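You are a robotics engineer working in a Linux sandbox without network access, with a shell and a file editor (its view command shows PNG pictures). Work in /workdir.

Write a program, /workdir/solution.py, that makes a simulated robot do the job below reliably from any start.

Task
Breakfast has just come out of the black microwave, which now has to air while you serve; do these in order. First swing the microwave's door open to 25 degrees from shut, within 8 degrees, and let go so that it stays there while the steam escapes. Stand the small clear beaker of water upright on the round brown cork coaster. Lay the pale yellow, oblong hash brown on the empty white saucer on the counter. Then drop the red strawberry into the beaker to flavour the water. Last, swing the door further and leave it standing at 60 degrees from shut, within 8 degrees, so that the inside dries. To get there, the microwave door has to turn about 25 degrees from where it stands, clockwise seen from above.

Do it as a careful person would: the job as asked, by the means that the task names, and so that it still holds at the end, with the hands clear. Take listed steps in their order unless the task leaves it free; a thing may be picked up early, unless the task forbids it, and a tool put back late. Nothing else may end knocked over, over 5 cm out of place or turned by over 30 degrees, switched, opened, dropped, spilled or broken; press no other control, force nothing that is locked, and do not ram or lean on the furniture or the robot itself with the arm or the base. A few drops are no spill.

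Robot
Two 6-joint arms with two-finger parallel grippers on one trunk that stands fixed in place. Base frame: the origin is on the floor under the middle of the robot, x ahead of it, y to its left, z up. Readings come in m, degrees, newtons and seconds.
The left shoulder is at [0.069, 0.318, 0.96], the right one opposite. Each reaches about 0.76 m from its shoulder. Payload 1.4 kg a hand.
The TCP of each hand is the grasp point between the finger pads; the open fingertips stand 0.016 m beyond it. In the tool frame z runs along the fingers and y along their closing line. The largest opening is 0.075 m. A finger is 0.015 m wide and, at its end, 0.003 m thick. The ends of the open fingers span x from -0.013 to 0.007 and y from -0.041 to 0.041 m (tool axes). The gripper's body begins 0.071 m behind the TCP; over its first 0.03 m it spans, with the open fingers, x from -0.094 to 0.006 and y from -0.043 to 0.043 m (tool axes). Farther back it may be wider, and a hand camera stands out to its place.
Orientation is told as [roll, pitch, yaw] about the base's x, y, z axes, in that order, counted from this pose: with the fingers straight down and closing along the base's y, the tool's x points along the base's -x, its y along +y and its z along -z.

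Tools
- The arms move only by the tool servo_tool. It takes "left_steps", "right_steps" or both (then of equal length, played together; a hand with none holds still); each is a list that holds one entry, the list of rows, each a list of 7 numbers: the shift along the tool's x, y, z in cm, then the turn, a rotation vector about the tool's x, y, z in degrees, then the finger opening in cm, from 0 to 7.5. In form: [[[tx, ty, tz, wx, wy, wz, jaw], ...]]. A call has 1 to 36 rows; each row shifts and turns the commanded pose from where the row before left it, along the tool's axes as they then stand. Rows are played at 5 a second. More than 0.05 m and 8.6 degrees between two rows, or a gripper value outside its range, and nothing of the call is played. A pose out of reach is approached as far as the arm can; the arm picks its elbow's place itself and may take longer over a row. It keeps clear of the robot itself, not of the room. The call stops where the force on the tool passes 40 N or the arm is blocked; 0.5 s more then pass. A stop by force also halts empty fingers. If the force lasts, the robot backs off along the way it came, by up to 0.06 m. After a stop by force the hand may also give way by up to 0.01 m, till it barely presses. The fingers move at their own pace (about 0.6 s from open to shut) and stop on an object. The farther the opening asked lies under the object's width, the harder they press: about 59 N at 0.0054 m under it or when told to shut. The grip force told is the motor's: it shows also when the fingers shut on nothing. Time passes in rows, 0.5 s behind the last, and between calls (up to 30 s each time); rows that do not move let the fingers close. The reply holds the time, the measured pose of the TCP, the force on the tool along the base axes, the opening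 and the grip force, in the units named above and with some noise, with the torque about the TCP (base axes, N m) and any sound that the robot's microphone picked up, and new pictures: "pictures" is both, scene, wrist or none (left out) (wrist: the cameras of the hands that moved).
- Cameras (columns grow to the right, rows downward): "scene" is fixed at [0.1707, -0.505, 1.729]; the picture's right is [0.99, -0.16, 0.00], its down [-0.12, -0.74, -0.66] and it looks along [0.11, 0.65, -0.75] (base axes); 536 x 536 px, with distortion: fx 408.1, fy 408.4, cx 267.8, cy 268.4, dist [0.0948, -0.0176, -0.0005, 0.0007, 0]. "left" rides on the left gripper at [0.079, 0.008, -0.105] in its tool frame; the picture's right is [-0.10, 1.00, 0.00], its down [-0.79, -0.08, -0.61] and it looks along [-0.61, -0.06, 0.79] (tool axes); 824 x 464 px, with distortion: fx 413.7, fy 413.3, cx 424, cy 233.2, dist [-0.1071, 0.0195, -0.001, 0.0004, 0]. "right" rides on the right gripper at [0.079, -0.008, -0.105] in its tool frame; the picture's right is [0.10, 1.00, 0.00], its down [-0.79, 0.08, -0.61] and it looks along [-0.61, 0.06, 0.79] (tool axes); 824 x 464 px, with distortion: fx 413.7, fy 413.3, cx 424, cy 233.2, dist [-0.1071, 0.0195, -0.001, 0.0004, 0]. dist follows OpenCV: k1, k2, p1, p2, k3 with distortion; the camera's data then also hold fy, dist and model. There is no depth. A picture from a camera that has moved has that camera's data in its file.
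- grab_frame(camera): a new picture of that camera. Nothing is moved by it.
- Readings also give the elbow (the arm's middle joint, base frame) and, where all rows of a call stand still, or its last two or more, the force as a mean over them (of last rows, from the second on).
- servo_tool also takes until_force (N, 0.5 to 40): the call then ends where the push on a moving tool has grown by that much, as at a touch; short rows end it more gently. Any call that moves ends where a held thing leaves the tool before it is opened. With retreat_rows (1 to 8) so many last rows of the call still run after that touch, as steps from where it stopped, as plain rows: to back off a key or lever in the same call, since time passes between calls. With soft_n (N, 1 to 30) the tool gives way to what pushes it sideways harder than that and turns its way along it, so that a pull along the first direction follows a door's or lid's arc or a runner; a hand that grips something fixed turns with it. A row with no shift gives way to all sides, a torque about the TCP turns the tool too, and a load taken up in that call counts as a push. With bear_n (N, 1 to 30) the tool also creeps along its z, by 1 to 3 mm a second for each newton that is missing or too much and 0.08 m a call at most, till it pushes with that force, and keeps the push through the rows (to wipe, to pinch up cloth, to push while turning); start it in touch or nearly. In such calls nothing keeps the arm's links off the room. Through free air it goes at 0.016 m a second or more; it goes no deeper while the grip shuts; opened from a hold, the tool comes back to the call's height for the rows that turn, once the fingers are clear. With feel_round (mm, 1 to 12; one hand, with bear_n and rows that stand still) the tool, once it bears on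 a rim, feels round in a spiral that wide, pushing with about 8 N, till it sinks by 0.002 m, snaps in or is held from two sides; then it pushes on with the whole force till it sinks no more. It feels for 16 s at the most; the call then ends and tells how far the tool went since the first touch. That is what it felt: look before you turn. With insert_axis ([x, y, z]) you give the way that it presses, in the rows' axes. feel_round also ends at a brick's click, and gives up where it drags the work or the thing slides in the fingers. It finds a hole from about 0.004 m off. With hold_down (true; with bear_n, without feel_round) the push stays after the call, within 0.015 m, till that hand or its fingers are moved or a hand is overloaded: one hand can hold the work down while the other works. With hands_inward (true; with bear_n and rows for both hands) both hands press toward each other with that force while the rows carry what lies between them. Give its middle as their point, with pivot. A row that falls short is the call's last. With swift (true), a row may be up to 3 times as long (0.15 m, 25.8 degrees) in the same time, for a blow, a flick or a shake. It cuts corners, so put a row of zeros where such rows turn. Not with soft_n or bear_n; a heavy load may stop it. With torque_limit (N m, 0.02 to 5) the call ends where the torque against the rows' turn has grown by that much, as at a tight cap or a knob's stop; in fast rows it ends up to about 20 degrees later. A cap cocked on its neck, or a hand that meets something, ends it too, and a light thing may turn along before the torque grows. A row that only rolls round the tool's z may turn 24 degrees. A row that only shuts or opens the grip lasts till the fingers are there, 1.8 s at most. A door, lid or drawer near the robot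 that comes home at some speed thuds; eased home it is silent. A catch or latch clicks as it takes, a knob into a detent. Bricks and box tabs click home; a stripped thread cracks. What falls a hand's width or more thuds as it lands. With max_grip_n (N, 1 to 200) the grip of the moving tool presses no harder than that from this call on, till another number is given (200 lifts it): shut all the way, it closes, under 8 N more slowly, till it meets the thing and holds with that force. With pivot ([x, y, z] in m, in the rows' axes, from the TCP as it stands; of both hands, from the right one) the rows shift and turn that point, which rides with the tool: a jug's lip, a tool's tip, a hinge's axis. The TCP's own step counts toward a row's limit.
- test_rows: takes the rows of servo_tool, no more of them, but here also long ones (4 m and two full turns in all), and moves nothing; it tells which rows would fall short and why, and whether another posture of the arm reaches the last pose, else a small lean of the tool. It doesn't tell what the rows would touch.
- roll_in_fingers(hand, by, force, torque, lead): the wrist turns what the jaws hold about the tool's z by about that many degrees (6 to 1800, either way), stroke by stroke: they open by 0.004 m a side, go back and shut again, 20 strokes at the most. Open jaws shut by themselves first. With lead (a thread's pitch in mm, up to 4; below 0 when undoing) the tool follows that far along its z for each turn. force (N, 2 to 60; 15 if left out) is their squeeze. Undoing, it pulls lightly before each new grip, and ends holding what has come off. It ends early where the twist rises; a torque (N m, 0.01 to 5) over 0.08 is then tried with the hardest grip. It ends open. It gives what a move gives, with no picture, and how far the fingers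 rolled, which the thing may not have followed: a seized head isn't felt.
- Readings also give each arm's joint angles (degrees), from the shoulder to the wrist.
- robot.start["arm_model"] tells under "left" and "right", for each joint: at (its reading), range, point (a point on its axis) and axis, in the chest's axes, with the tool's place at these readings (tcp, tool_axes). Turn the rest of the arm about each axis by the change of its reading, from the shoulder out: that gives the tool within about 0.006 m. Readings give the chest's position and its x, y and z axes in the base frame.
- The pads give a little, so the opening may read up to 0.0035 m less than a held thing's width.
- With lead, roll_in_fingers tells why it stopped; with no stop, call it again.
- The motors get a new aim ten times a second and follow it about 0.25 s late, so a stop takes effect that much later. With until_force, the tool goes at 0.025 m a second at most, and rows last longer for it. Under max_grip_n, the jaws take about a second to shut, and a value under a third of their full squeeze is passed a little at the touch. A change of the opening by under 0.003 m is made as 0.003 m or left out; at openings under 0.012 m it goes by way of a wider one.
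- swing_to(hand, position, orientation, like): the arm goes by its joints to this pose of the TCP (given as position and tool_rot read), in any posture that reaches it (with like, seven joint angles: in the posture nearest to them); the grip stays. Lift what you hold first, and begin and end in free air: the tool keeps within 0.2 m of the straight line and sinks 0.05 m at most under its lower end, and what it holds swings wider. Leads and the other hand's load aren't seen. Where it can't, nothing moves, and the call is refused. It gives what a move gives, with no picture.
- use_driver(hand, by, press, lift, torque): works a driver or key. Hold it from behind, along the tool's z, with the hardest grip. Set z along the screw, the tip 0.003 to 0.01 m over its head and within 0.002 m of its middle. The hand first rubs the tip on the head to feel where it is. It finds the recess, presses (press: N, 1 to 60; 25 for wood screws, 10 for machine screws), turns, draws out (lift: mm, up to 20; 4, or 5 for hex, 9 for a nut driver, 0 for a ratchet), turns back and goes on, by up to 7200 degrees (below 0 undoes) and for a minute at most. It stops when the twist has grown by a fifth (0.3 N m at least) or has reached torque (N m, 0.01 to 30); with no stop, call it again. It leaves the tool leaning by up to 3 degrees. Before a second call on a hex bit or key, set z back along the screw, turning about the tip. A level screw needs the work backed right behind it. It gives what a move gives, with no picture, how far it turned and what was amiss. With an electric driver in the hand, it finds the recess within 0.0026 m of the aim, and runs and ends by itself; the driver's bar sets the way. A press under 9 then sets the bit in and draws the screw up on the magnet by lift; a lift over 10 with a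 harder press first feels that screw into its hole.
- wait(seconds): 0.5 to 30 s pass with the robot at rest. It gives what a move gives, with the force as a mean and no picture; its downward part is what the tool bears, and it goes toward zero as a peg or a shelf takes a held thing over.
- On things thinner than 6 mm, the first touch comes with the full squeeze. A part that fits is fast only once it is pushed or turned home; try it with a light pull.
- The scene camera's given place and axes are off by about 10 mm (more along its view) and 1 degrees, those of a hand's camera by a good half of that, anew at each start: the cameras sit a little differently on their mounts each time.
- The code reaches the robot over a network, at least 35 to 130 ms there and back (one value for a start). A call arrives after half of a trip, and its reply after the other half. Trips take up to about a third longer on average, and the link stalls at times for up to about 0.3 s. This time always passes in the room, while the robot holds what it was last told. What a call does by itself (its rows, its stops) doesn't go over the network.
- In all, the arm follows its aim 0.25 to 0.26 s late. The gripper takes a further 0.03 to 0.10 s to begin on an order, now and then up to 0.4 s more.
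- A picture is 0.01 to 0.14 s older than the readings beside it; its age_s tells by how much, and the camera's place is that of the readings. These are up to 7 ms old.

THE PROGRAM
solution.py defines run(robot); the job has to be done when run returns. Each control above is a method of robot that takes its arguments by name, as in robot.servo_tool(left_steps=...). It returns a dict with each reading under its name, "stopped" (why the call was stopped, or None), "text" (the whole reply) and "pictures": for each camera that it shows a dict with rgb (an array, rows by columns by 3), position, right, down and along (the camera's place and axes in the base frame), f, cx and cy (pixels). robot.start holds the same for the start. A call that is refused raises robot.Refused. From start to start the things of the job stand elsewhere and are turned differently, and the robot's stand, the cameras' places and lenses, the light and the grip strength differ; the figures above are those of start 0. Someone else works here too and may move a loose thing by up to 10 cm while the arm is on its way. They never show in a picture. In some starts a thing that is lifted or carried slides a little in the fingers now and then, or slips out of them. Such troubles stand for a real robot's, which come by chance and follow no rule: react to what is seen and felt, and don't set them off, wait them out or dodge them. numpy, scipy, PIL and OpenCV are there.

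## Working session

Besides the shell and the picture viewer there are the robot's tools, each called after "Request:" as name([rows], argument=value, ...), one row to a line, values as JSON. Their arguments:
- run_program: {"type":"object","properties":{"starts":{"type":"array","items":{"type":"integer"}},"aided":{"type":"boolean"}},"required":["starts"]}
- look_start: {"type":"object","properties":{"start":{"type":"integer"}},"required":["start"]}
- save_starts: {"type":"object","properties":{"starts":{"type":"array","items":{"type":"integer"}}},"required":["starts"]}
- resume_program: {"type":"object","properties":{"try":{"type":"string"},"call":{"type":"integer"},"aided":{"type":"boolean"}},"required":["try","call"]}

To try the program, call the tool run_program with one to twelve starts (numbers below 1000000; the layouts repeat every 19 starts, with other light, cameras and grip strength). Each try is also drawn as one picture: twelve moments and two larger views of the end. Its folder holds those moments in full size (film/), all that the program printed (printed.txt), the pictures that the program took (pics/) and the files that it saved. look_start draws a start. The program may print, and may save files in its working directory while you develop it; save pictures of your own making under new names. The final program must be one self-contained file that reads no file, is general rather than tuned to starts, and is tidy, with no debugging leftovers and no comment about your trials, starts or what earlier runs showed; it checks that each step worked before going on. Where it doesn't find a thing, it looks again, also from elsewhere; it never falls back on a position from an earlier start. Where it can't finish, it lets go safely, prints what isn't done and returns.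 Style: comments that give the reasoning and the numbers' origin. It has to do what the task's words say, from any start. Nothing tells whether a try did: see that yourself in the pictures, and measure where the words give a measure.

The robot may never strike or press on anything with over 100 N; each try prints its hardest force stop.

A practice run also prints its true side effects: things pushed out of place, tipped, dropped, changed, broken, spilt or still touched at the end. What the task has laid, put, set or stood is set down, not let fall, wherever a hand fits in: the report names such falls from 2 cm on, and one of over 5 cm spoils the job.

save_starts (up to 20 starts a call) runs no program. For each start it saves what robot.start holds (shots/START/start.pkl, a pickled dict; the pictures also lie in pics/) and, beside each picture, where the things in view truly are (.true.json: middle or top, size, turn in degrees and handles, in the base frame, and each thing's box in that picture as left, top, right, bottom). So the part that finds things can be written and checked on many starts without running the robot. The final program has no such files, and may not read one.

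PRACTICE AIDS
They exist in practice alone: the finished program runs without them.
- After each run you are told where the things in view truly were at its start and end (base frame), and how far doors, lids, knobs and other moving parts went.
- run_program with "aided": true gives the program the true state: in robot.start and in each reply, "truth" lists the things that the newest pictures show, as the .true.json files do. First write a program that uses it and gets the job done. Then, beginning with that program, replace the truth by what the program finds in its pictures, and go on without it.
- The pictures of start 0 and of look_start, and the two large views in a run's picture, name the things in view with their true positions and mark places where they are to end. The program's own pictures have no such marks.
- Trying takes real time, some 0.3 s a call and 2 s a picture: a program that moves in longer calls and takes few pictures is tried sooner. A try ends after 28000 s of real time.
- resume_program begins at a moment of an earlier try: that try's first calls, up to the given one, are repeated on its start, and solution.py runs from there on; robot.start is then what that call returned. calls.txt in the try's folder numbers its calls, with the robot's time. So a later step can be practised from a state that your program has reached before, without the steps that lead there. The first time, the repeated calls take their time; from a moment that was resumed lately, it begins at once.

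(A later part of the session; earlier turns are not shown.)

Request:
run_program(starts=[16,14,6,1,12], aided=true)

```text
start 16: the program ran to its end; ended at 243 s after 141 calls; force stops 0; side effects: none; picture: runs/019_start16/film.png
truly, at the start (base frame, m): microwave door middle [0.443, 0.626, 1.006], turned to 0.0 degrees (shut 0.0, open 100.0); water beaker middle [0.41, -0.052, 0.89], turned 53.0 degrees; cork coaster middle [0.308, 0.123, 0.853], turned -86.0 degrees; hash brown middle [0.41, 0.172, 0.858], turned -8.0 degrees; side saucer middle [0.37, 0.303, 0.863], turned 96.0 degrees; strawberry middle [0.338, 0.015, 0.865], turned 82.0 degrees; funnel middle [0.548, -0.273, 0.97], turned -90.0 degrees; microwave time dial middle [0.418, 0.377, 1.012], turned to 0.0 degrees (shut 0.0, open 330.0); microwave stop button middle [0.427, 0.399, 0.901], slid to -0.0 (shut 0.0, open 0.002); microwave start button middle [0.427, 0.355, 0.901], slid to -0.0 (shut 0.0, open 0.002); serving board middle [0.626, -0.184, 0.97], turned -90.0 degrees; serving board middle [0.626, -0.152, 0.963], turned -90.0 degrees; board rack middle [0.626, -0.104, 0.915], turned -90.0 degrees; serving board middle [0.626, -0.12, 0.985], turned -90.0 degrees; toothpick canister middle [0.335, 0.865, 0.925], turned -90.0 degrees; serving board middle [0.626, -0.088, 0.968], turned -90.0 degrees
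truly, at the end (base frame, m): microwave door middle [0.268, 0.713, 1.006], turned to 61.2 degrees (shut 0.0, open 100.0); water beaker middle [0.307, 0.123, 0.896], turned 52.0 degrees; cork coaster middle [0.308, 0.123, 0.853], turned -86.0 degrees; hash brown middle [0.369, 0.303, 0.872], turned 44.0 degrees; side saucer middle [0.37, 0.303, 0.863], turned 96.0 degrees; strawberry middle [0.312, 0.121, 0.907], turned 86.0 degrees; funnel middle [0.548, -0.273, 0.97], turned -90.0 degrees; toothpick canister middle [0.335, 0.865, 0.925], turned -90.0 degrees; serving board middle [0.626, -0.184, 0.97], turned -90.0 degrees; serving board middle [0.626, -0.152, 0.963], turned -90.0 degrees; serving board middle [0.626, -0.12, 0.985], turned -90.0 degrees; kettle lid middle [-0.275, 0.4, 1.06], turned -90.0 degrees; stove kettle middle [-0.287, 0.39, 1.034], turned -140.0 degrees; serving board middle [0.626, -0.088, 0.968], turned -90.0 degrees; stone coaster middle [0.504, 0.065, 0.91], turned -90.0 degrees; stone coaster middle [0.505, 0.065, 0.899], turned -90.0 degrees
truly, parts that move: microwave door turns from 0 (shut) to 100 (open) degrees: 0 at the start, 0 to 61.2 on the way, 61.2 at the end; microwave time dial turns from 0 (shut) to 330 (open) degrees: 0 at the start, 0 to 0 on the way, 0 at the end; microwave stop button slides from 0 (shut) to 2 (open) mm: -0 at the start, -0 to -0 on the way, -0 at the end; microwave start button slides from 0 (shut) to 2 (open) mm: -0 at the start, -0 to -0 on the way, -0 at the end; microwave turntable turns from 0 (shut) to 90 (open) degrees: 0 at the start, 0 to 0 on the way, 0 at the end

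start 14: the program ran to its end; ended at 453 s after 92 calls; force stops 0; side effects: none; picture: runs/019_start14/film.png
truly, at the start (base frame, m): microwave door middle [0.493, 0.626, 1.006], turned to 0.0 degrees (shut 0.0, open 100.0); water beaker middle [0.38, -0.186, 0.89], turned 94.0 degrees; cork coaster middle [0.367, 0.107, 0.853], turned -169.0 degrees; hash brown middle [0.481, 0.18, 0.858], turned -90.0 degrees; side saucer middle [0.374, 0.292, 0.863], turned -2.0 degrees; strawberry middle [0.447, 0.011, 0.865], turned 123.0 degrees; microwave start button middle [0.477, 0.355, 0.901], slid to -0.0 (shut 0.0, open 0.002); microwave stop button middle [0.477, 0.399, 0.901], slid to -0.0 (shut 0.0, open 0.002); microwave time dial middle [0.468, 0.377, 1.012], turned to 0.0 degrees (shut 0.0, open 330.0); funnel middle [0.599, -0.273, 0.97], turned -90.0 degrees; saucer middle [0.616, 0.22, 0.863], turned -80.0 degrees; stone coaster middle [0.554, 0.067, 0.888], turned -90.0 degrees; stone coaster middle [0.554, 0.067, 0.877], turned -90.0 degrees; stone coaster middle [0.555, 0.065, 0.899], turned -90.0 degrees; stone coaster middle [0.554, 0.065, 0.91], turned -90.0 degrees; stone coaster middle [0.555, 0.064, 0.866], turned -90.0 degrees
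truly, at the end (base frame, m): microwave door middle [0.411, 0.638, 1.006], turned to 24.8 degrees (shut 0.0, open 100.0); water beaker middle [0.371, 0.109, 0.896], turned 94.0 degrees; cork coaster middle [0.367, 0.107, 0.853], turned -170.0 degrees; hash brown middle [0.481, 0.18, 0.858], turned -90.0 degrees; side saucer middle [0.374, 0.292, 0.863], turned -2.0 degrees; strawberry middle [0.447, 0.011, 0.865], turned 123.0 degrees; stone coaster middle [0.554, 0.065, 0.91], turned -90.0 degrees; stone coaster middle [0.555, 0.065, 0.899], turned -90.0 degrees; stone coaster middle [0.554, 0.067, 0.888], turned -90.0 degrees; coffee dripper middle [0.621, 0.218, 0.946], turned -20.0 degrees; stone coaster middle [0.554, 0.067, 0.877], turned -90.0 degrees; stone coaster middle [0.555, 0.064, 0.866], turned -90.0 degrees; saucer middle [0.616, 0.22, 0.863], turned -80.0 degrees; stone coaster middle [0.557, 0.064, 0.855], turned -90.0 degrees; microwave start button middle [0.477, 0.355, 0.901], slid to -0.0 (shut 0.0, open 0.002); microwave time dial middle [0.468, 0.377, 1.012], turned to 0.0 degrees (shut 0.0, open 330.0)
truly, parts that move: microwave door turns from 0 (shut) to 100 (open) degrees: 0 at the start, 0 to 24.8 on the way, 24.8 at the end; microwave start button slides from 0 (shut) to 2 (open) mm: -0 at the start, -0 to -0 on the way, -0 at the end; microwave stop button slides from 0 (shut) to 2 (open) mm: -0 at the start, -0 to -0 on the way, -0 at the end; microwave time dial turns from 0 (shut) to 330 (open) degrees: 0 at the start, 0 to 0 on the way, 0 at the end; microwave turntable turns from 0 (shut) to 90 (open) degrees: 0 at the start, 0 to 0 on the way, 0 at the end
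Trouble: there is no free way for the left arm
Trouble: there is no free way for the left arm
Trouble: there is no free way for the left arm
Trouble: there is no free way for the left arm
Trouble: there is no free way for the left arm
Trouble: there is no free way for the left arm
Trouble: there is no free way for the left arm
Trouble: there is no free way for the left arm
Not done: the hash brown on the saucer, the strawberry in the beaker, the door at 60 degrees

start 6: the program ran to its end; ended at 438 s after 285 calls; force stops 0; side effects: none; picture: runs/019_start6/film.png
truly, at the start (base frame, m): microwave door middle [0.493, 0.626, 1.006], turned to 0.0 degrees (shut 0.0, open 100.0); water beaker middle [0.465, -0.097, 0.89], turned -16.0 degrees; cork coaster middle [0.419, 0.064, 0.853], turned -53.0 degrees; hash brown middle [0.534, 0.091, 0.858], turned 81.0 degrees; side saucer middle [0.399, 0.257, 0.863], turned -129.0 degrees; strawberry middle [0.546, -0.034, 0.865], turned 123.0 degrees; microwave start button middle [0.477, 0.355, 0.901], slid to -0.0 (shut 0.0, open 0.002); microwave stop button middle [0.477, 0.399, 0.901], slid to -0.0 (shut 0.0, open 0.002); microwave time dial middle [0.468, 0.377, 1.012], turned to 0.0 degrees (shut 0.0, open 330.0); funnel middle [0.668, -0.273, 0.97], turned -90.0 degrees; stone coaster middle [0.624, 0.067, 0.888], turned -90.0 degrees; stone coaster middle [0.624, 0.067, 0.877], turned -90.0 degrees; stone coaster middle [0.624, 0.065, 0.91], turned -90.0 degrees; stone coaster middle [0.625, 0.065, 0.899], turned -90.0 degrees; stone coaster middle [0.625, 0.064, 0.866], turned -90.0 degrees; stone coaster middle [0.627, 0.064, 0.855], turned -90.0 degrees
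truly, at the end (base frame, m): microwave door middle [0.32, 0.71, 1.006], turned to 60.2 degrees (shut 0.0, open 100.0); water beaker middle [0.416, 0.065, 0.896], turned -16.0 degrees; cork coaster middle [0.419, 0.064, 0.853], turned -53.0 degrees; hash brown middle [0.395, 0.259, 0.873], turned 148.0 degrees; side saucer middle [0.399, 0.257, 0.863], turned -129.0 degrees; strawberry middle [0.423, 0.061, 0.913], turned 88.0 degrees; toothpick canister middle [0.385, 0.865, 0.925], turned -90.0 degrees; kettle lid middle [-0.225, 0.4, 1.06], turned -90.0 degrees; stove kettle middle [-0.237, 0.39, 1.034], turned -140.0 degrees
truly, parts that move: microwave door turns from 0 (shut) to 100 (open) degrees: 0 at the start, 0 to 60.2 on the way, 60.2 at the end; microwave start button slides from 0 (shut) to 2 (open) mm: -0 at the start, -0 to -0 on the way, -0 at the end; microwave stop button slides from 0 (shut) to 2 (open) mm: -0 at the start, -0 to -0 on the way, -0 at the end; microwave time dial turns from 0 (shut) to 330 (open) degrees: 0 at the start, 0 to 0 on the way, 0 at the end; microwave turntable turns from 0 (shut) to 90 (open) degrees: 0 at the start, 0 to 0 on the way, 0 at the end
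Trouble: something holds the left hand back
Trouble: something holds the left hand back
Trouble: something holds the left hand back
Trouble: the strawberry has been moved

start 1: the program ran to its end; ended at 228 s after 132 calls; force stops 0; side effects: water beaker tipped; spilled 89 ml or g; something was spilt; picture: runs/019_start1/film.png
truly, at the start (base frame, m): microwave door middle [0.493, 0.626, 1.006], turned to 0.0 degrees (shut 0.0, open 100.0); water beaker middle [0.427, -0.03, 0.89], turned -67.0 degrees; cork coaster middle [0.405, 0.101, 0.853], turned -177.0 degrees; hash brown middle [0.49, 0.234, 0.858], turned -94.0 degrees; side saucer middle [0.372, 0.245, 0.863], turned -106.0 degrees; strawberry middle [0.542, -0.022, 0.865], turned -55.0 degrees; microwave start button middle [0.477, 0.355, 0.901], slid to -0.0 (shut 0.0, open 0.002); microwave stop button middle [0.477, 0.399, 0.901], slid to -0.0 (shut 0.0, open 0.002); microwave time dial middle [0.468, 0.377, 1.012], turned to 0.0 degrees (shut 0.0, open 330.0); stone coaster middle [0.565, 0.067, 0.888], turned -90.0 degrees; stone coaster middle [0.565, 0.067, 0.877], turned -90.0 degrees; stone coaster middle [0.566, 0.065, 0.899], turned -90.0 degrees; stone coaster middle [0.565, 0.065, 0.91], turned -90.0 degrees; stone coaster middle [0.566, 0.064, 0.866], turned -90.0 degrees; saucer middle [0.627, 0.22, 0.863], turned -80.0 degrees; stone coaster middle [0.568, 0.064, 0.855], turned -90.0 degrees
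truly, at the end (base frame, m): microwave door middle [0.411, 0.638, 1.006], turned to 24.9 degrees (shut 0.0, open 100.0); water beaker middle [0.434, 0.088, 0.883], turned -47.0 degrees; cork coaster middle [0.405, 0.1, 0.853], turned -177.0 degrees; hash brown middle [0.391, 0.219, 0.873], turned -114.0 degrees; side saucer middle [0.392, 0.222, 0.863], turned -108.0 degrees; strawberry middle [0.542, -0.022, 0.865], turned -55.0 degrees; microwave start button middle [0.477, 0.355, 0.901], slid to -0.0 (shut 0.0, open 0.002); microwave time dial middle [0.468, 0.377, 1.012], turned to 0.0 degrees (shut 0.0, open 330.0); microwave stop button middle [0.477, 0.399, 0.901], slid to -0.0 (shut 0.0, open 0.002); stone coaster middle [0.565, 0.065, 0.91], turned -90.0 degrees; stone coaster middle [0.566, 0.065, 0.899], turned -90.0 degrees; stone coaster middle [0.565, 0.067, 0.888], turned -90.0 degrees; saucer middle [0.627, 0.22, 0.863], turned -80.0 degrees; coffee dripper middle [0.632, 0.218, 0.946], turned -20.0 degrees; serving board middle [0.687, -0.024, 0.987], turned -90.0 degrees; utensil holder middle [0.433, -0.548, 1.237], turned -90.0 degrees
truly, parts that move: microwave door turns from 0 (shut) to 100 (open) degrees: 0 at the start, 0 to 24.9 on the way, 24.9 at the end; microwave start button slides from 0 (shut) to 2 (open) mm: -0 at the start, -0 to -0 on the way, -0 at the end; microwave stop button slides from 0 (shut) to 2 (open) mm: -0 at the start, -0 to -0 on the way, -0 at the end; microwave time dial turns from 0 (shut) to 330 (open) degrees: 0 at the start, 0 to 0 on the way, 0 at the end; microwave turntable turns from 0 (shut) to 90 (open) degrees: 0 at the start, 0 to 0 on the way, 0 at the end
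Trouble: something holds the left hand back
Trouble: the left arm was stopped: stopped in row 6 (left hand): the held thing left the tool; the commanded pose is now the measured one
Trouble: no hand can take the strawberry where it was
Trouble: no hand can take the strawberry where it was
Trouble: no hand can take the strawberry where it was
Trouble: no hand can take the strawberry where it was
Trouble: no hand can take the strawberry where it was
Trouble: no hand can take the strawberry where it was
Trouble: no hand can take the strawberry where it was
Trouble: no hand can take the strawberry where it was
Not done: the strawberry in the beaker, the door at 60 degrees

start 12: the program ran to its end; ended at 654 s after 377 calls; force stops 0; side effects: water beaker tipped; spilled 89 ml or g; something was spilt; picture: runs/019_start12/film.png
truly, at the start (base frame, m): microwave door middle [0.443, 0.626, 1.006], turned to 0.0 degrees (shut 0.0, open 100.0); water beaker middle [0.327, -0.121, 0.89], turned 142.0 degrees; cork coaster middle [0.368, 0.078, 0.853], turned -51.0 degrees; hash brown middle [0.482, 0.18, 0.858], turned -90.0 degrees; side saucer middle [0.332, 0.267, 0.863], turned -15.0 degrees; strawberry middle [0.362, -0.042, 0.865], turned 176.0 degrees; toothpick canister middle [0.335, 0.865, 0.925], turned -90.0 degrees; funnel middle [0.599, -0.273, 0.97], turned -90.0 degrees; microwave stop button middle [0.427, 0.399, 0.901], slid to -0.0 (shut 0.0, open 0.002); serving board middle [0.677, -0.184, 0.97], turned -90.0 degrees; serving board middle [0.677, -0.152, 0.963], turned -90.0 degrees; microwave turntable middle [0.601, 0.618, 0.898], turned to 0.0 degrees (shut 0.0, open 90.0); board rack middle [0.677, -0.104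, 0.915], turned -90.0 degrees; jute shopping bag middle [0.364, -0.68, 0.805], turned -90.0 degrees; serving board middle [0.677, -0.12, 0.985], turned -90.0 degrees; serving board middle [0.677, -0.088, 0.968], turned -90.0 degrees
truly, at the end (base frame, m): microwave door middle [0.385, 0.631, 1.006], turned to 17.4 degrees (shut 0.0, open 100.0); water beaker middle [0.322, -0.18, 0.877], turned 127.0 degrees; cork coaster middle [0.368, 0.078, 0.853], turned -51.0 degrees; hash brown middle [0.482, 0.18, 0.858], turned -90.0 degrees; side saucer middle [0.332, 0.267, 0.863], turned -15.0 degrees; strawberry middle [0.362, -0.042, 0.865], turned 176.0 degrees; microwave time dial middle [0.418, 0.377, 1.012], turned to 0.0 degrees (shut 0.0, open 330.0); microwave start button middle [0.427, 0.355, 0.901], slid to -0.0 (shut 0.0, open 0.002); microwave stop button middle [0.427, 0.399, 0.901], slid to -0.0 (shut 0.0, open 0.002); stone coaster middle [0.555, 0.065, 0.91], turned -90.0 degrees; stone coaster middle [0.556, 0.065, 0.899], turned -90.0 degrees; stone coaster middle [0.555, 0.067, 0.888], turned -90.0 degrees; stone coaster middle [0.555, 0.067, 0.877], turned -90.0 degrees; stone coaster middle [0.556, 0.064, 0.866], turned -90.0 degrees; stone coaster middle [0.558, 0.064, 0.855], turned -90.0 degrees; serving board middle [0.677, -0.024, 0.987], turned -90.0 degrees
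truly, parts that move: microwave door turns from 0 (shut) to 100 (open) degrees: 0 at the start, 0 to 26.6 on the way, 17.4 at the end; microwave stop button slides from 0 (shut) to 2 (open) mm: -0 at the start, -0 to -0 on the way, -0 at the end; microwave turntable turns from 0 (shut) to 90 (open) degrees: 0 at the start, 0 to 0 on the way, 0 at the end; microwave time dial turns from 0 (shut) to 330 (open) degrees: 0 at the start, 0 to 0 on the way, 0 at the end; microwave start button slides from 0 (shut) to 2 (open) mm: -0 at the start, -0 to -0 on the way, -0 at the end
Trouble: something holds the right hand back
Trouble: the beaker is nowhere to be seen
Trouble: the beaker is nowhere to be seen
Trouble: the beaker is nowhere to be seen
Trouble: the beaker is nowhere to be seen
Trouble: the beaker is nowhere to be seen
Trouble: the beaker is nowhere to be seen
Trouble: the beaker is nowhere to be seen
Not done: the beaker on the coaster, the hash brown on the saucer, the strawberry in the beaker, the door at 60 degrees
```

```bash
cd /workdir; grep -n "SETTLE\|>>\|!!\|PLAN" runs/019_start12/log.txt | head -30 | cut -c1-150; echo; n=$(grep -n "holds the right" runs/019_start12/log.txt | head -1 | cut -d: -f1); sed -n "$((n-22)),$((n+26))p" runs/019_start12/log.txt | cut -c1-235
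```

```text
32:>> pull_door 
39:SETTLE 1.4 1.4 
51:>> see_door 
52:>> pick_up beaker
53:PLAN beaker 0.4 right [36  0 30  0  0]
60:SETTLE 0.6 0.6 
64:SETTLE 1.3 1.3 
68:SETTLE 0.8 0.8 
70:>> set_down 
73:SETTLE 7.8 1.8 load
81:SETTLE 7.7 7.5 load
82:!! set_down something holds the right hand back
83:>> recover 
86:>> put_aside 
88:SETTLE 2.5 2.5 load
91:>> let_go 
93:SETTLE 14.3 14.3 load
94:!! let_go something holds the right hand back
96:SETTLE 2.2 2.2 load
99:>> let_go 
101:SETTLE 24.6 24.6 load
102:!! let_go something holds the right hand back
108:SETTLE 11.4 9.3 load
110:SETTLE 2.2 2.2 load
113:>> let_go 
115:SETTLE 13.6 13.6 load
116:!! let_go something holds the right hand back
120:SETTLE 4.5 1.2 load
123:>> let_go 
129:SETTLE 7.1 6.7 load

SETTLE 0.6 0.6 
 #42 t77.2 r n1 jaw7.5 [ 0.3143 -0.1302  0.938 ] err [ 0.1 -0.4 -0.1] 0.3 F [-0.2, -0.3, 2.5] gap 0.0751 0.0   
LOOK 12 r lev 0.8499 door 23.0 coas v0.5 s1.00 f1.0 x1[2, 1]| hash v0.2 s1.00 f0.9 x0[-1, 1]| stra v0.4 s0.96 f0.9 x0[-2, 0]| beak v1.0 s0.86 f0.9 x1[1, 1]| door v0.5 s0.94 f0.8 x2|  
 #43 t79.6 r n7 jaw7.5 [ 0.3281 -0.1195  0.9078] err [-0.7 -0.2  1.1] 0.3 F [1.1, 0.0, 2.1] gap 0.0751 0.1 {'until_force': 22.0}  
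SETTLE 1.3 1.3 
 #44 t80.4 r n1 jaw7.5 [ 0.3281 -0.1196  0.9077] err [-0.7 -0.3  1. ] 0.3 F [0.6, -1.0, 1.0] gap 0.0751 0.0   
LOOK 13 r lev 0.8500 door 23.1 coas v0.5 s1.00 f1.0 x0[1, 1]| beak v1.0 s0.75 f0.8 x0[0, 1]| door v0.4 s1.00 f0.8 x2|  
 #45 t81.8 r n3 jaw7.5 [ 0.328  -0.1196  0.9076] err [-0.4 -0.2  0.7] 0.4 F [0.3, -0.8, 1.8] gap 0.0751 0.0 {'until_force': 22.0}  
SETTLE 0.8 0.8 
 #46 t85.8 r n10 jaw0.0 [ 0.3275 -0.1199  0.9055] err [-0.9 -0.5 -1.4] 0.3 F [0.4, -0.3, 0.6] gap 0.0547 15.3 {'max_grip_n': 15}  
>> set_down 
 #47 t87.3 r n5 jaw0.0 [ 0.323  -0.123   0.9249] err [-4.6 -3.1 -5.6] 1.3 F [-1.6, -2.0, -4.4] gap 0.0547 16.6   
 #48 t88.1 r n1 jaw0.0 [ 0.3264 -0.1203  0.9292] err [-1.2 -0.4 -1.3] 0.4 F [-2.5, -1.8, -3.8] gap 0.0547 16.3   
SETTLE 7.8 1.8 load
 #49 t88.8 r n1 jaw0.0 [ 0.3264 -0.1203  0.9293] err [-1.2 -0.4 -1.2] 0.4 F [-0.3, -0.8, -2.6] gap 0.0547 16.2   
LOOK 14 r lev 0.8499 door 23.2 coas v0.8 s1.00 f1.0 x2[1, 1]| door v0.4 s1.00 f0.7 x1|  HELD beaker [25.9  0.3 47.7] rot [-1.  1.  0.] v0.8 s1.00 true [array([-1., -1., -0.])]
 #50 t95.4 r n27 jaw0.0 [0.372  0.0805 0.9377] err [2.2 2.3 7. ] 0.6 F [0.7, 0.5, 2.8] gap 0.0564 15.0   
 #51 t96.2 r n1 jaw0.0 [0.3729 0.0813 0.9377] err [3.1 3.1 7. ] 1.4 F [2.9, 3.1, 4.0] gap 0.0564 15.3   
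 #52 t96.9 r n1 jaw0.0 [0.3732 0.0818 0.9373] err [3.4 3.6 6.6] 1.8 F [3.1, 3.7, 5.6] gap 0.0564 14.9   
 #53 t97.7 r n1 jaw0.0 [0.3729 0.0817 0.9369] err [3.1 3.5 6.2] 1.7 F [1.7, 2.2, 4.2] gap 0.0564 14.8   
 #54 t98.4 r n1 jaw0.0 [0.3728 0.0816 0.9366] err [3.  3.4 5.9] 1.6 F [-3.4, -4.6, 1.7] gap 0.0564 15.1   
SETTLE 7.7 7.5 load
!! set_down something holds the right hand back
>> recover 
JAW 0 right true [0.3713 0.0814 0.9357] h36 t32 lean0 z-level 0.0857
 #55 t99.4 r n2 jaw0.0 [0.3729 0.0816 0.9367] err [3.1 3.4 6. ] 1.6 F [-1.4, -1.9, 2.7] gap 0.0564 14.8   
>> put_aside 
 #56 t105.5 r n27 jaw0.0 [ 0.3276 -0.121   0.9269] err [-0.9 -0.3  2.3] 0.3 F [0.0, 2.1, 3.8] gap 0.0564 14.8   
SETTLE 2.5 2.5 load
 #57 t106.2 r n1 jaw0.0 [ 0.3276 -0.121   0.927 ] err [-0.9 -0.3  2.4] 0.3 F [0.3, 1.0, 3.4] gap 0.0564 14.9   
LOOK 15 r lev 0.8499 door 23.3 coas v0.8 s1.00 f1.0 x6[2, 0]| door v0.4 s1.00 f0.8 x4|  HELD beaker [25.9  0.3 47.7] rot [ 0. -0.  0.] v0.8 s0.63 true [array([ -0.,   1., -19.])]
>> let_go 
 #58 t108.1 r n4 jaw0.0 [ 0.3365 -0.1146  0.9227] err [ 7.8  6.  10.4] 3.0 F [-0.9, 1.8, 5.1] gap 0.0564 14.6   
SETTLE 14.3 14.3 load
!! let_go something holds the right hand back
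 #59 t109.5 r n4 jaw0.0 [ 0.3396 -0.1186  0.9237] err [-0.5  1.9 -1. ] 0.9 F [-4.7, -1.6, -3.0] gap 0.0564 14.2   
SETTLE 2.2 2.2 load
 #60 t110.2 r n1 jaw0.0 [ 0.3396 -0.1187  0.9237] err [-0.5  1.8 -1. ] 0.9 F [-2.9, -0.1, -1.6] gap 0.0564 15.3   
LOOK 16 r lev 0.8499 door 23.3 coas v0.8 s0.98 f1.0 x3[2, 0]| stra v0.4 s0.88 f0.9 x4[-1, -2]| door v0.4 s0.96 f0.8 x2|  HELD beaker [26.5  0.8 38.7] rot [1. 0. 0.] v0.8 s0.86 true [array([ -1.,   1., -26.])]
>> let_go 
 #61 t112.0 r n5 jaw0.0 [ 0.3582 -0.1059  0.9217] err [13.  12.1 17.1] 5.0 F [-3.8, -0.9, 6.1] gap 0.0564 14.6   
SETTLE 24.6 24.6 load
!! let_go something holds the right hand back
 #62 t113.4 r n4 jaw0.0 [ 0.352  -0.1313  0.9228] err [6.8 6.7 6.3] 2.3 F [3.6, 2.8, 1.8] gap 0.0561 13.9   
 #63 t114.2 r n1 jaw0.0 [ 0.3503 -0.1324  0.9226] err [5.1 5.6 6.1] 2.2 F [-1.0, -0.8, 2.1] gap 0.0561 14.4   
 #64 t114.9 r n1 jaw0.0 [ 0.3503 -0.1328  0.9223] err [5.1 5.2 5.8] 2.2 F [0.4, 2.6, 5.2] gap 0.0561 14.0   
 #65 t115.7 r n1 jaw0.0 [ 0.3503 -0.1328  0.9223] err [5.1 5.2 5.8] 2.1 F [-0.7, 1.2, 5.6] gap 0.0561 13.9   
 #66 t116.4 r n1 jaw0.0 [ 0.3503 -0.1328  0.9223] err [5.1 5.2 5.8] 2.1 F [-0.7, 1.2, 4.3] gap 0.0561 13.4   
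SETTLE 11.4 9.3 load
```

```bash
cd /workdir && n=$(grep -n "pick_up hash" runs/019_start1/log.txt | head -1 | cut -d: -f1); tail -n +$n runs/019_start1/log.txt | grep -n "" | awk -F: '$1<=14 || $1>=22' | cut -d: -f2- | grep -v "n1 jaw[56]" | head -62 | cut -c1-215 | sed 's/  */ /g'
```

```text
>> pick_up hash brown
 #66 t117.4 r n16 jaw7.5 [ 0.2401 -0.2606 1.037 ] err [-0.7 1.1 0.9] 0.3 F [0.9, 2.4, 1.9] gap 0.075 0.0 
PLAN hash brown 11.8 left [180. 0. -20. 0. 0.]
>> inspect 
 #67 t122.1 l n17 jaw7.5 [0.4863 0.215 0.9201] err [-1.1 2.7 17.1] 0.7 F [0.8, 1.7, 6.1] gap 0.075 0.0 
 #68 t123.2 l n2 jaw6.8 [0.4866 0.2147 0.9201] err [-0.8 2.4 17.1] 0.6 F [-1.6, 1.2, 5.9] gap 0.068 0.0 {'max_grip_n': 200} 
LOOK 17 l lev 0.8472 door 24.4 hash v1.0 s0.75 f1.0 x0[2, 2]| sauc v0.8 s0.90 f0.7 x4[0, 1]| 
 #70 t126.0 l n5 jaw6.8 [0.4933 0.2254 0.9199] err [ 5.8 7.2 34.5] 2.5 F [3.0, 1.5, 11.8] gap 0.0678 0.0 {'until_force': 22.0} 
SETTLE 35.7 35.7 
 #71 t126.9 l n2 jaw6.8 [0.4943 0.2263 0.9202] err [ 6.8 8.1 34.8] 2.9 F [2.3, 1.8, 12.2] gap 0.0678 0.1 
 #72 t128.9 l n7 jaw6.8 [0.4943 0.2297 0.9232] err [0. 3.4 3. ] 0.6 F [-0.6, 0.6, -0.7] gap 0.068 0.2 
 #73 t130.1 l n2 jaw7.5 [0.4951 0.2302 0.924 ] err [0.8 3.9 3.8] 0.5 F [-0.2, 0.4, -0.8] gap 0.075 0.1 
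!! pick_up something holds the left hand back
SETTLE 1.9 0.9 
LOOK 19 l lev 0.8472 door 24.2 sauc v0.2 s1.00 f1.5 x1[0, 1]| hash v1.0 s0.89 f1.0 x4[2, 2]| 
 #82 t165.5 l n5 jaw6.8 [0.493 0.2396 0.8776] err [ 1.6 -0.5 2.5] 0.6 F [-1.8, -0.7, 2.2] gap 0.068 0.1 {'until_force': 22.0} 
SETTLE 3.0 0.9 
LOOK 20 l lev 0.8473 door 24.3 hash v1.0 s0.73 f0.8 x3[2, 3]| 
 #85 t168.5 l n3 jaw6.8 [0.4923 0.2404 0.8753] err [ 0.5 -1. 0.5] 0.4 F [-2.3, -0.7, 1.3] gap 0.068 0.0 {'until_force': 22.0} 
SETTLE 1.2 1.2 
 #86 t169.7 l n2 jaw6.3 [0.4914 0.2404 0.8748] err [-0.4 -1. 0. ] 0.3 F [-2.1, -0.4, 1.8] gap 0.063 0.0 
 #87 t170.8 l n3 jaw5.7 [0.4912 0.2405 0.8748] err [-0.6 -0.9 0. ] 0.3 F [-1.1, 0.0, 0.7] gap 0.0573 0.3 {'max_grip_n': 2.2} 
 #92 t175.4 l n2 jaw0.0 [0.4912 0.24 0.8751] err [-0.1 -0.6 0.4] 0.2 F [0.8, -0.8, 0.7] gap 0.0559 2.3 {'max_grip_n': 1.54} 
>> set_down 
 #93 t178.0 l n6 jaw0.0 [0.4913 0.24 0.8991] err [ 0.2 -0.1 -1. ] 0.5 F [-1.5, -0.9, 0.4] gap 0.0365 0.1 stopped in row 6 (left hand): the held thing left the tool; the commanded pose is now the measured one stop
!! set_down the left arm was stopped: stopped in row 6 (left hand): the held thing left the tool; the commanded pose is now the measured one
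>> recover 
JAW 0 left true [0.4912 0.2433 0.8954] h78 t16 lean-6 z-level 0.0482
 #94 t179.0 l n2 jaw0.0 [0.4867 0.2389 0.899 ] err [-4.6 -1.1 -0.1] 0.9 F [2.6, -1.4, -0.1] gap 0.0218 0.9 
 #95 t179.9 l n2 jaw0.0 [0.4827 0.2404 0.8978] err [-8.6 0.4 -1.3] 2.0 F [0.5, 0.1, 0.3] gap 0.0147 0.7 
 #96 t180.9 l n2 jaw0.0 [0.4824 0.2401 0.8978] err [-8.9 0.1 -1.3] 1.9 F [-0.7, -0.5, 0.1] gap 0.0141 0.7 
 #97 t183.1 l n8 jaw0.0 [0.4799 0.2381 0.9738] err [-2. -2.1 -1.7] 1.1 F [-2.1, 0.6, -2.2] gap 0.0 30.0 
JAW 0.075 left true [0.4803 0.2412 0.9707] h79 t14 lean-4 z-level 0.1234
 #98 t184.5 l n2 jaw7.5 [0.4802 0.2392 0.975 ] err [-1.7 -1. -0.5] 0.7 F [1.6, -1.0, -0.3] gap 0.075 0.0 
>> confirm 
 #99 t185.3 l n1 jaw7.5 [0.4802 0.2391 0.975 ] err [-1.7 -1.1 -0.5] 0.7 F [1.5, -0.1, 0.6] gap 0.075 0.2 
LOOK 21 l lev 0.8472 door 24.2 sauc v0.4 s0.96 f1.5 x0[0, 1]| hash v0.6 s1.00 f1.0 x0[2, 2]| 
>> pick_up hash brown
PLAN hash brown 18.3 left [ 0. 0. 15. 0. 0.01]
 #100 t188.2 l n5 jaw7.5 [0.4899 0.2323 0.9068] err [ 0.2 -0. 2. ] 0.5 F [5.5, 0.0, 1.1] gap 0.075 0.0 
 #101 t189.4 l n2 jaw6.8 [0.4892 0.2329 0.9058] err [-0.5 0.6 1. ] 0.2 F [0.2, -0.3, 1.1] gap 0.068 0.1 {'max_grip_n': 200} 
LOOK 22 l lev 0.8472 door 24.3 sauc v0.4 s1.00 f0.5 x0[0, 1]| hash v1.0 s0.80 f0.9 x1[2, 2]| 
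 #103 t192.1 l n5 jaw6.8 [0.4903 0.2358 0.8891] err [-0. -0.6 1.5] 0.3 F [-6.3, 0.2, 0.2] gap 0.068 0.1 {'until_force': 22.0} 
SETTLE 1.6 1.3 
LOOK 23 l lev 0.8473 door 24.3 sauc v0.3 s1.00 f0.4 x2[0, 2]| hash v1.0 s0.72 f0.9 x5[2, 3]| 
 #106 t195.6 l n5 jaw6.8 [0.4915 0.2415 0.8722] err [ 0.5 -1.2 1.4] 0.4 F [1.4, -0.9, 0.3] gap 0.068 0.1 {'until_force': 22.0} 
SETTLE 1.9 0.2 
LOOK 24 l lev 0.8473 door 24.3 sauc v0.2 s1.00 f1.2 x0[1, 2]| hash v1.0 s0.78 f0.9 x0[2, 3]| 
 #109 t198.7 l n3 jaw6.8 [0.4907 0.2432 0.8707] err [-0.1 0.3 0.1] 0.1 F [-2.3, -1.1, 1.2] gap 0.068 0.1 {'until_force': 22.0} 
SETTLE 0.4 0.4 
 #110 t199.9 l n2 jaw6.3 [0.4905 0.2435 0.8705] err [-0.3 0.6 -0.1] 0.1 F [-1.6, -0.2, 1.5] gap 0.063 0.1 
 #111 t201.2 l n3 jaw5.7 [0.49 0.2434 0.87 ] err [-0.8 0.5 -0.6] 0.3 F [1.8, -1.2, 2.0] gap 0.0559 0.3 {'max_grip_n': 2.2} 
 #120 t209.3 l n2 jaw0.0 [0.491 0.2433 0.8701] err [ 0.2 0.4 -0.5] 0.3 F [-2.1, -0.2, 1.4] gap 0.0527 2.9 {'max_grip_n': 1.54} 
>> set_down 
 #121 t211.1 l n6 jaw0.0 [0.4876 0.2439 0.8895] err [-3.3 0.5 -5.6] 1.4 F [-3.4, 0.5, -3.3] gap 0.0527 2.9 
 #122 t211.8 l n1 jaw0.0 [0.4923 0.243 0.8937] err [ 1.4 -0.4 -1.4] 0.3 F [1.4, -0.5, -2.2] gap 0.0527 3.0 
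SETTLE 6.5 2.0 load
 #123 t212.6 l n1 jaw0.0 [0.4923 0.2431 0.8936] err [ 1.4 -0.3 -1.5] 0.3 F [3.1, -0.8, -1.4] gap 0.0527 3.3 
LOOK 25 l lev 0.8473 door 24.3 sauc v0.3 s0.95 f1.4 x2[1, 2]| HELD hash brown [11.3 -0.2 19.4] rot [ 1. -1. 85.] v0.8 s0.84 true [array([-3., -5., 3.])]
 #124 t216.7 l n14 jaw0.0 [0.3951 0.2263 0.9092] err [-0.1 0.3 -0.3] 0.3 F [6.6, -0.6, 0.4] gap 0.0527 2.8 
SETTLE 0.5 0.5 load
 #125 t217.4 l n1 jaw0.0 [0.3949 0.2262 0.9093] err [-0.3 0.2 -0.2] 0.3 F [3.2, -0.8, 0.1] gap 0.0527 2.4 
```

```bash
cd /workdir && grep "SETTLE\|>>\|!!\|PLAN\|HELD" runs/019_start6/log.txt | sed 's/^LOOK \([0-9]*\).*HELD/L\1 HELD/' | cut -c1-110 | tr '\n' ';' | sed 's/  */ /g' | cut -c1-3800; echo; echo; grep ">>\|!!\|PLAN\|^LOOK" runs/019_start14/log.txt | tail -32 | head -14 | cut -c1-130
```

```text
>> pull_door ;SETTLE 4.3 1.4 ;>> see_door ;>> pick_up beaker;PLAN beaker 0.4 right [ 0 0 30 0 0];SETTLE 0.4 0.4 ;SETTLE 1.9 0.5 ;SETTLE 1.2 1.2 ;>> set_down ;SETTLE 7.4 3.2 load;L14 HELD beaker [30.1 0.5 46.8] rot [-0. 0. 0.] v0.8 s0.96 true [array([-1., -0., 0.])];SETTLE 2.0 2.0 load;L15 HELD beaker [27.8 1.4 49.9] rot [-0. 0. -0.] v0.9 s0.95 true [array([-5., 0., 1.])];>> let_go ;SETTLE 5.6 0.8 load;>> confirm ;>> pick_up hash brown;PLAN hash brown 14.8 left [ 0. 8. -20. 0. 0.01];>> inspect ;SETTLE 4.4 0.6 ;SETTLE 2.4 1.9 ;SETTLE 2.3 2.0 ;>> set_down ;SETTLE 13.3 13.3 load;!! set_down something holds the left hand back;>> recover ;>> put_aside ;SETTLE 2.8 2.8 load;L20 HELD hash brown [ 5.4 0.8 27.1] rot [ 3. -3. 83.] v0.8 s0.92 true [array([-3., 1., 2.])];>> let_go ;SETTLE 6.7 1.6 load;>> confirm ;>> pick_up hash brown;PLAN hash brown 1.7 left [180. 0. 15. 0. 0.];SETTLE 5.1 4.7 ;SETTLE 4.5 0.8 ;SETTLE 1.9 0.5 ;>> set_down ;SETTLE 19.4 19.4 load;!! set_down something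 holds the left hand back;>> recover ;>> put_aside ;SETTLE 8.4 2.1 load;L25 HELD hash brown [ 1.2 0.6 20.8] rot [ -1. 1. 118.] v0.7 s0.67 true [array([-3., 2., 1.])];>> let_go ;SETTLE 4.5 1.4 load;>> confirm ;>> pick_up hash brown;PLAN hash brown 0.9 left [180. 0. 20. 0. 0.];SETTLE 1.6 1.1 ;SETTLE 4.1 0.8 ;SETTLE 0.9 0.9 ;>> set_down ;SETTLE 1.6 1.6 load;L30 HELD hash brown [ 5.7 0.7 19.8] rot [ 0. 0. 119.] v0.7 s0.62 true [array([-3., 1., -0.])];SETTLE 2.5 2.5 load;L31 HELD hash brown [ 2.3 0.2 24.7] rot [ -3. -0. 153.] v0.7 s0.94 true [array([-6., 2., 2.])];>> let_go ;SETTLE 1.9 1.1 load;>> confirm ;>> pick_up strawberry;PLAN strawberry 1.7 left [180 -12 30 0 0];SETTLE 3.4 1.1 ;SETTLE 2.2 0.8 ;SETTLE 3.1 1.3 ;>> set_down ;SETTLE 5.5 12.8 load;!! set_down something holds the left hand back;>> recover ;>> put_aside ;SETTLE 5.7 0.7 load;L36 HELD strawberry [ 6. -0.6 19.4] rot [ -4. 3. 114.] v0.6 s0.84 true [array([-4., 2., -4.])];>> let_go ;SETTLE 38.7 38.7 load;!! let_go something holds the left hand back;SETTLE 9.3 1.4 load;L37 HELD strawberry [ 5.7 -0.7 19.5] rot [-1. 1. 87.] v0.6 s0.95 true [array([-0., 4., -2.])];>> let_go ;SETTLE 3.6 1.4 load;>> confirm ;>> pick_up strawberry;PLAN strawberry 1.0 right [ 0 0 20 0 0];!! pick_up the strawberry has been moved;>> pick_up strawberry;PLAN strawberry 1.1 right [ 0 0 30 0 0];SETTLE 0.6 0.6 ;SETTLE 2.6 0.9 ;SETTLE 0.9 0.9 ;>> set_down ;SETTLE 3.2 3.2 load;L43 HELD strawberry [ 7.5 -1.6 21.7] rot [-3. 4. 99.] v0.6 s0.72 true [array([-3., 1., 0.])];SETTLE 1.0 1.0 load;L44 HELD strawberry [ 7.5 -1.9 22. ] rot [ 0. 0. 87.] v0.6 s0.72 true [array([-2., 2., 1.])];>> let_go ;SETTLE 2.0 1.3 load;>> confirm ;>> pull_door ;SETTLE 0.8 0.8 ;>> see_door ;


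PLAN hash brown 10.9 left [180.   8.   5.   6.   0.]
!! pick_up there is no free way for the left arm
>> pick_up hash brown
PLAN hash brown 10.9 left [180.   8.   5.   6.   0.]
>> inspect 
LOOK 20 l lev 0.8494 door 24.3 coas v0.2 s1.00 f0.9 x0[1, -2]| sauc v0.6 s0.97 f0.9 x0[-2, -2]| hash v1.0 s1.00 f1.0 x0[-1, 0]| be
PLAN hash brown 11.0 left [180.   8.   5.   6.   0.]
!! pick_up there is no free way for the left arm
>> pick_up hash brown
PLAN hash brown 11.0 left [180.   8.   5.   6.   0.]
>> inspect 
LOOK 21 l lev 0.8494 door 24.3 coas v0.2 s1.00 f0.9 x0[1, -2]| sauc v0.6 s1.00 f0.9 x0[-2, -2]| hash v1.0 s0.97 f1.0 x0[0, 0]| bea
PLAN hash brown 10.9 left [180.   8.   5.   6.   0.]
!! pick_up there is no free way for the left arm
```

```bash
cd /workdir && tail -22 runs/019_start1/log.txt | grep -v "pick_up\|PLAN" | cut -c1-200 | sed 's/  */ /g'; n=$(grep -n "#125 " runs/019_start1/log.txt | cut -d: -f1); sed -n "$((n+1)),$((n+16))p" runs/019_start1/log.txt | cut -c1-200 | sed 's/  */ /g'; echo; for k in "SETTLE 13.3" "SETTLE 19.4" "SETTLE 5.5 12.8" "SETTLE 38.7"; do grep -B4 -A3 "$k" runs/019_start6/log.txt | grep "^ #\|SETT" | cut -c1-140 | sed 's/  */ /g'; echo; done
```

```text
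>> inspect 
>> inspect 
>> inspect 
>> inspect 
>> inspect 
 #132 t228.2 l n6 jaw7.5 [0.3881 0.2192 0.971 ] err [-2.2 -1.3 -1.7] 0.4 F [0.4, 0.6, -2.6] gap 0.0748 0.0 
END 909s
LOOK 26 l lev 0.8470 door 24.4 sauc v0.5 s1.00 f0.6 x3[1, 3]| HELD hash brown [ 9.5 -1. 21.9] rot [ 2. -4. 64.] v0.8 s0.79 true [array([-4., -5., 5.])]
>> let_go 
 #126 t219.3 l n5 jaw0.0 [0.3949 0.2271 0.8928] err [-0.5 0.5 0.7] 0.4 F [-2.2, 0.5, 0.2] gap 0.0527 2.6 
SETTLE 1.0 1.0 load
 #127 t220.8 l n5 jaw0.0 [0.3964 0.2266 0.8843] err [1. 0.1 3.2] 0.4 F [0.1, -0.1, 4.0] gap 0.0527 2.7 
JAW 0.063 left true [0.3959 0.2305 0.8832] h66 t9 lean-1 z-level 0.0362
 #128 t221.8 l n2 jaw6.3 [0.3962 0.2265 0.884 ] err [0.8 0. 2.9] 0.4 F [0.0, 0.3, 1.6] gap 0.0628 0.1 
 #129 t223.8 l n7 jaw6.3 [0.3899 0.2206 0.9179] err [-2.8 -0.9 -1.8] 0.8 F [-3.1, 1.5, -2.3] gap 0.0628 0.1 
 #130 t224.9 l n2 jaw7.5 [0.3907 0.2203 0.9187] err [-2. -1.2 -1. ] 0.6 F [0.0, 0.1, -1.1] gap 0.0748 0.1 
>> confirm 
 #131 t225.7 l n1 jaw7.5 [0.3907 0.2202 0.9187] err [-2. -1.3 -1. ] 0.6 F [-0.3, 0.3, -1.9] gap 0.0748 0.2 
LOOK 27 l lev 0.8469 door 24.4 sauc v0.7 s0.91 f0.7 x1[1, 3]| hash v1.0 s1.00 f1.0 x0[2, 4]| 
>> pick_up strawberry
PLAN strawberry NONE
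>> inspect 
!! pick_up no hand can take the strawberry where it was

 #85 t139.6 l n1 jaw5.5 [0.5356 0.1028 0.875 ] err [-0.7 -0.1 1.6] 0.2 F [2.5, 0.6, 4.6] gap 0.0548 2.4 {'max_grip_n': 200} 
 #86 t140.5 l n2 jaw0.0 [0.5356 0.1028 0.875 ] err [-0.7 -0.1 1.6] 0.2 F [2.6, 0.6, 4.4] gap 0.0548 1.8 {'max_grip_n': 1.54} 
 #87 t142.3 l n6 jaw0.0 [0.5279 0.1012 0.8893] err [ -7.8 -1.6 -10.7] 2.2 F [-3.3, 0.7, -2.0] gap 0.0548 1.3 
SETTLE 13.3 13.3 load

 #128 t199.4 l n1 jaw5.2 [0.5356 0.0908 0.8731] err [0.3 0. 1.4] 0.3 F [-2.6, 1.2, -0.5] gap 0.0527 2.8 {'max_grip_n': 200} 
 #129 t200.4 l n2 jaw0.0 [0.5356 0.0908 0.8731] err [0.3 0. 1.4] 0.3 F [-3.1, 0.6, 0.1] gap 0.0527 2.8 {'max_grip_n': 1.54} 
 #130 t202.1 l n6 jaw0.0 [0.5348 0.0925 0.8733] err [18.3 -6.2 0.8] 4.7 F [0.9, -1.8, -0.5] gap 0.0527 2.6 
SETTLE 19.4 19.4 load

 #210 t307.1 l n6 jaw0.0 [ 0.5355 -0.0319 0.8952] err [-3.5 0.3 -4.3] 0.7 F [-9.6, 5.7, -2.7] gap 0.0311 4.8 
 #211 t307.9 l n1 jaw0.0 [ 0.5425 -0.0336 0.9038] err [ 3.5 -1.4 4.3] 0.8 F [-8.2, 4.7, -0.6] gap 0.0311 5.0 
 #212 t308.9 l n1 jaw0.0 [ 0.5348 -0.0305 0.8875] err [ -4.2 1.7 -12. ] 1.9 F [10.7, -5.7, 0.5] gap 0.0311 4.6 
SETTLE 5.5 12.8 load

 #217 t313.4 l n1 jaw0.0 [ 0.5376 -0.0266 0.8987] err [ 0.4 -0. 0.4] 0.4 F [7.8, -5.3, 1.3] gap 0.0311 4.1 
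 #218 t315.3 l n6 jaw0.0 [ 0.5209 -0.0178 0.8736] err [ 17.9 -12. 32.2] 7.2 F [5.6, -2.0, 7.4] gap 0.0311 4.7 
SETTLE 38.7 38.7 load
 #219 t317.7 l n9 jaw0.0 [ 0.474 -0.0328 0.8883] err [-0.4 0.8 -9.3] 1.1 F [0.4, 0.0, -2.0] gap 0.0311 5.0 
 #220 t318.5 l n1 jaw0.0 [ 0.4748 -0.0337 0.8944] err [ 0.4 -0.1 -3.2] 0.3 F [9.6, -6.3, -0.1] gap 0.0311 4.8 
```

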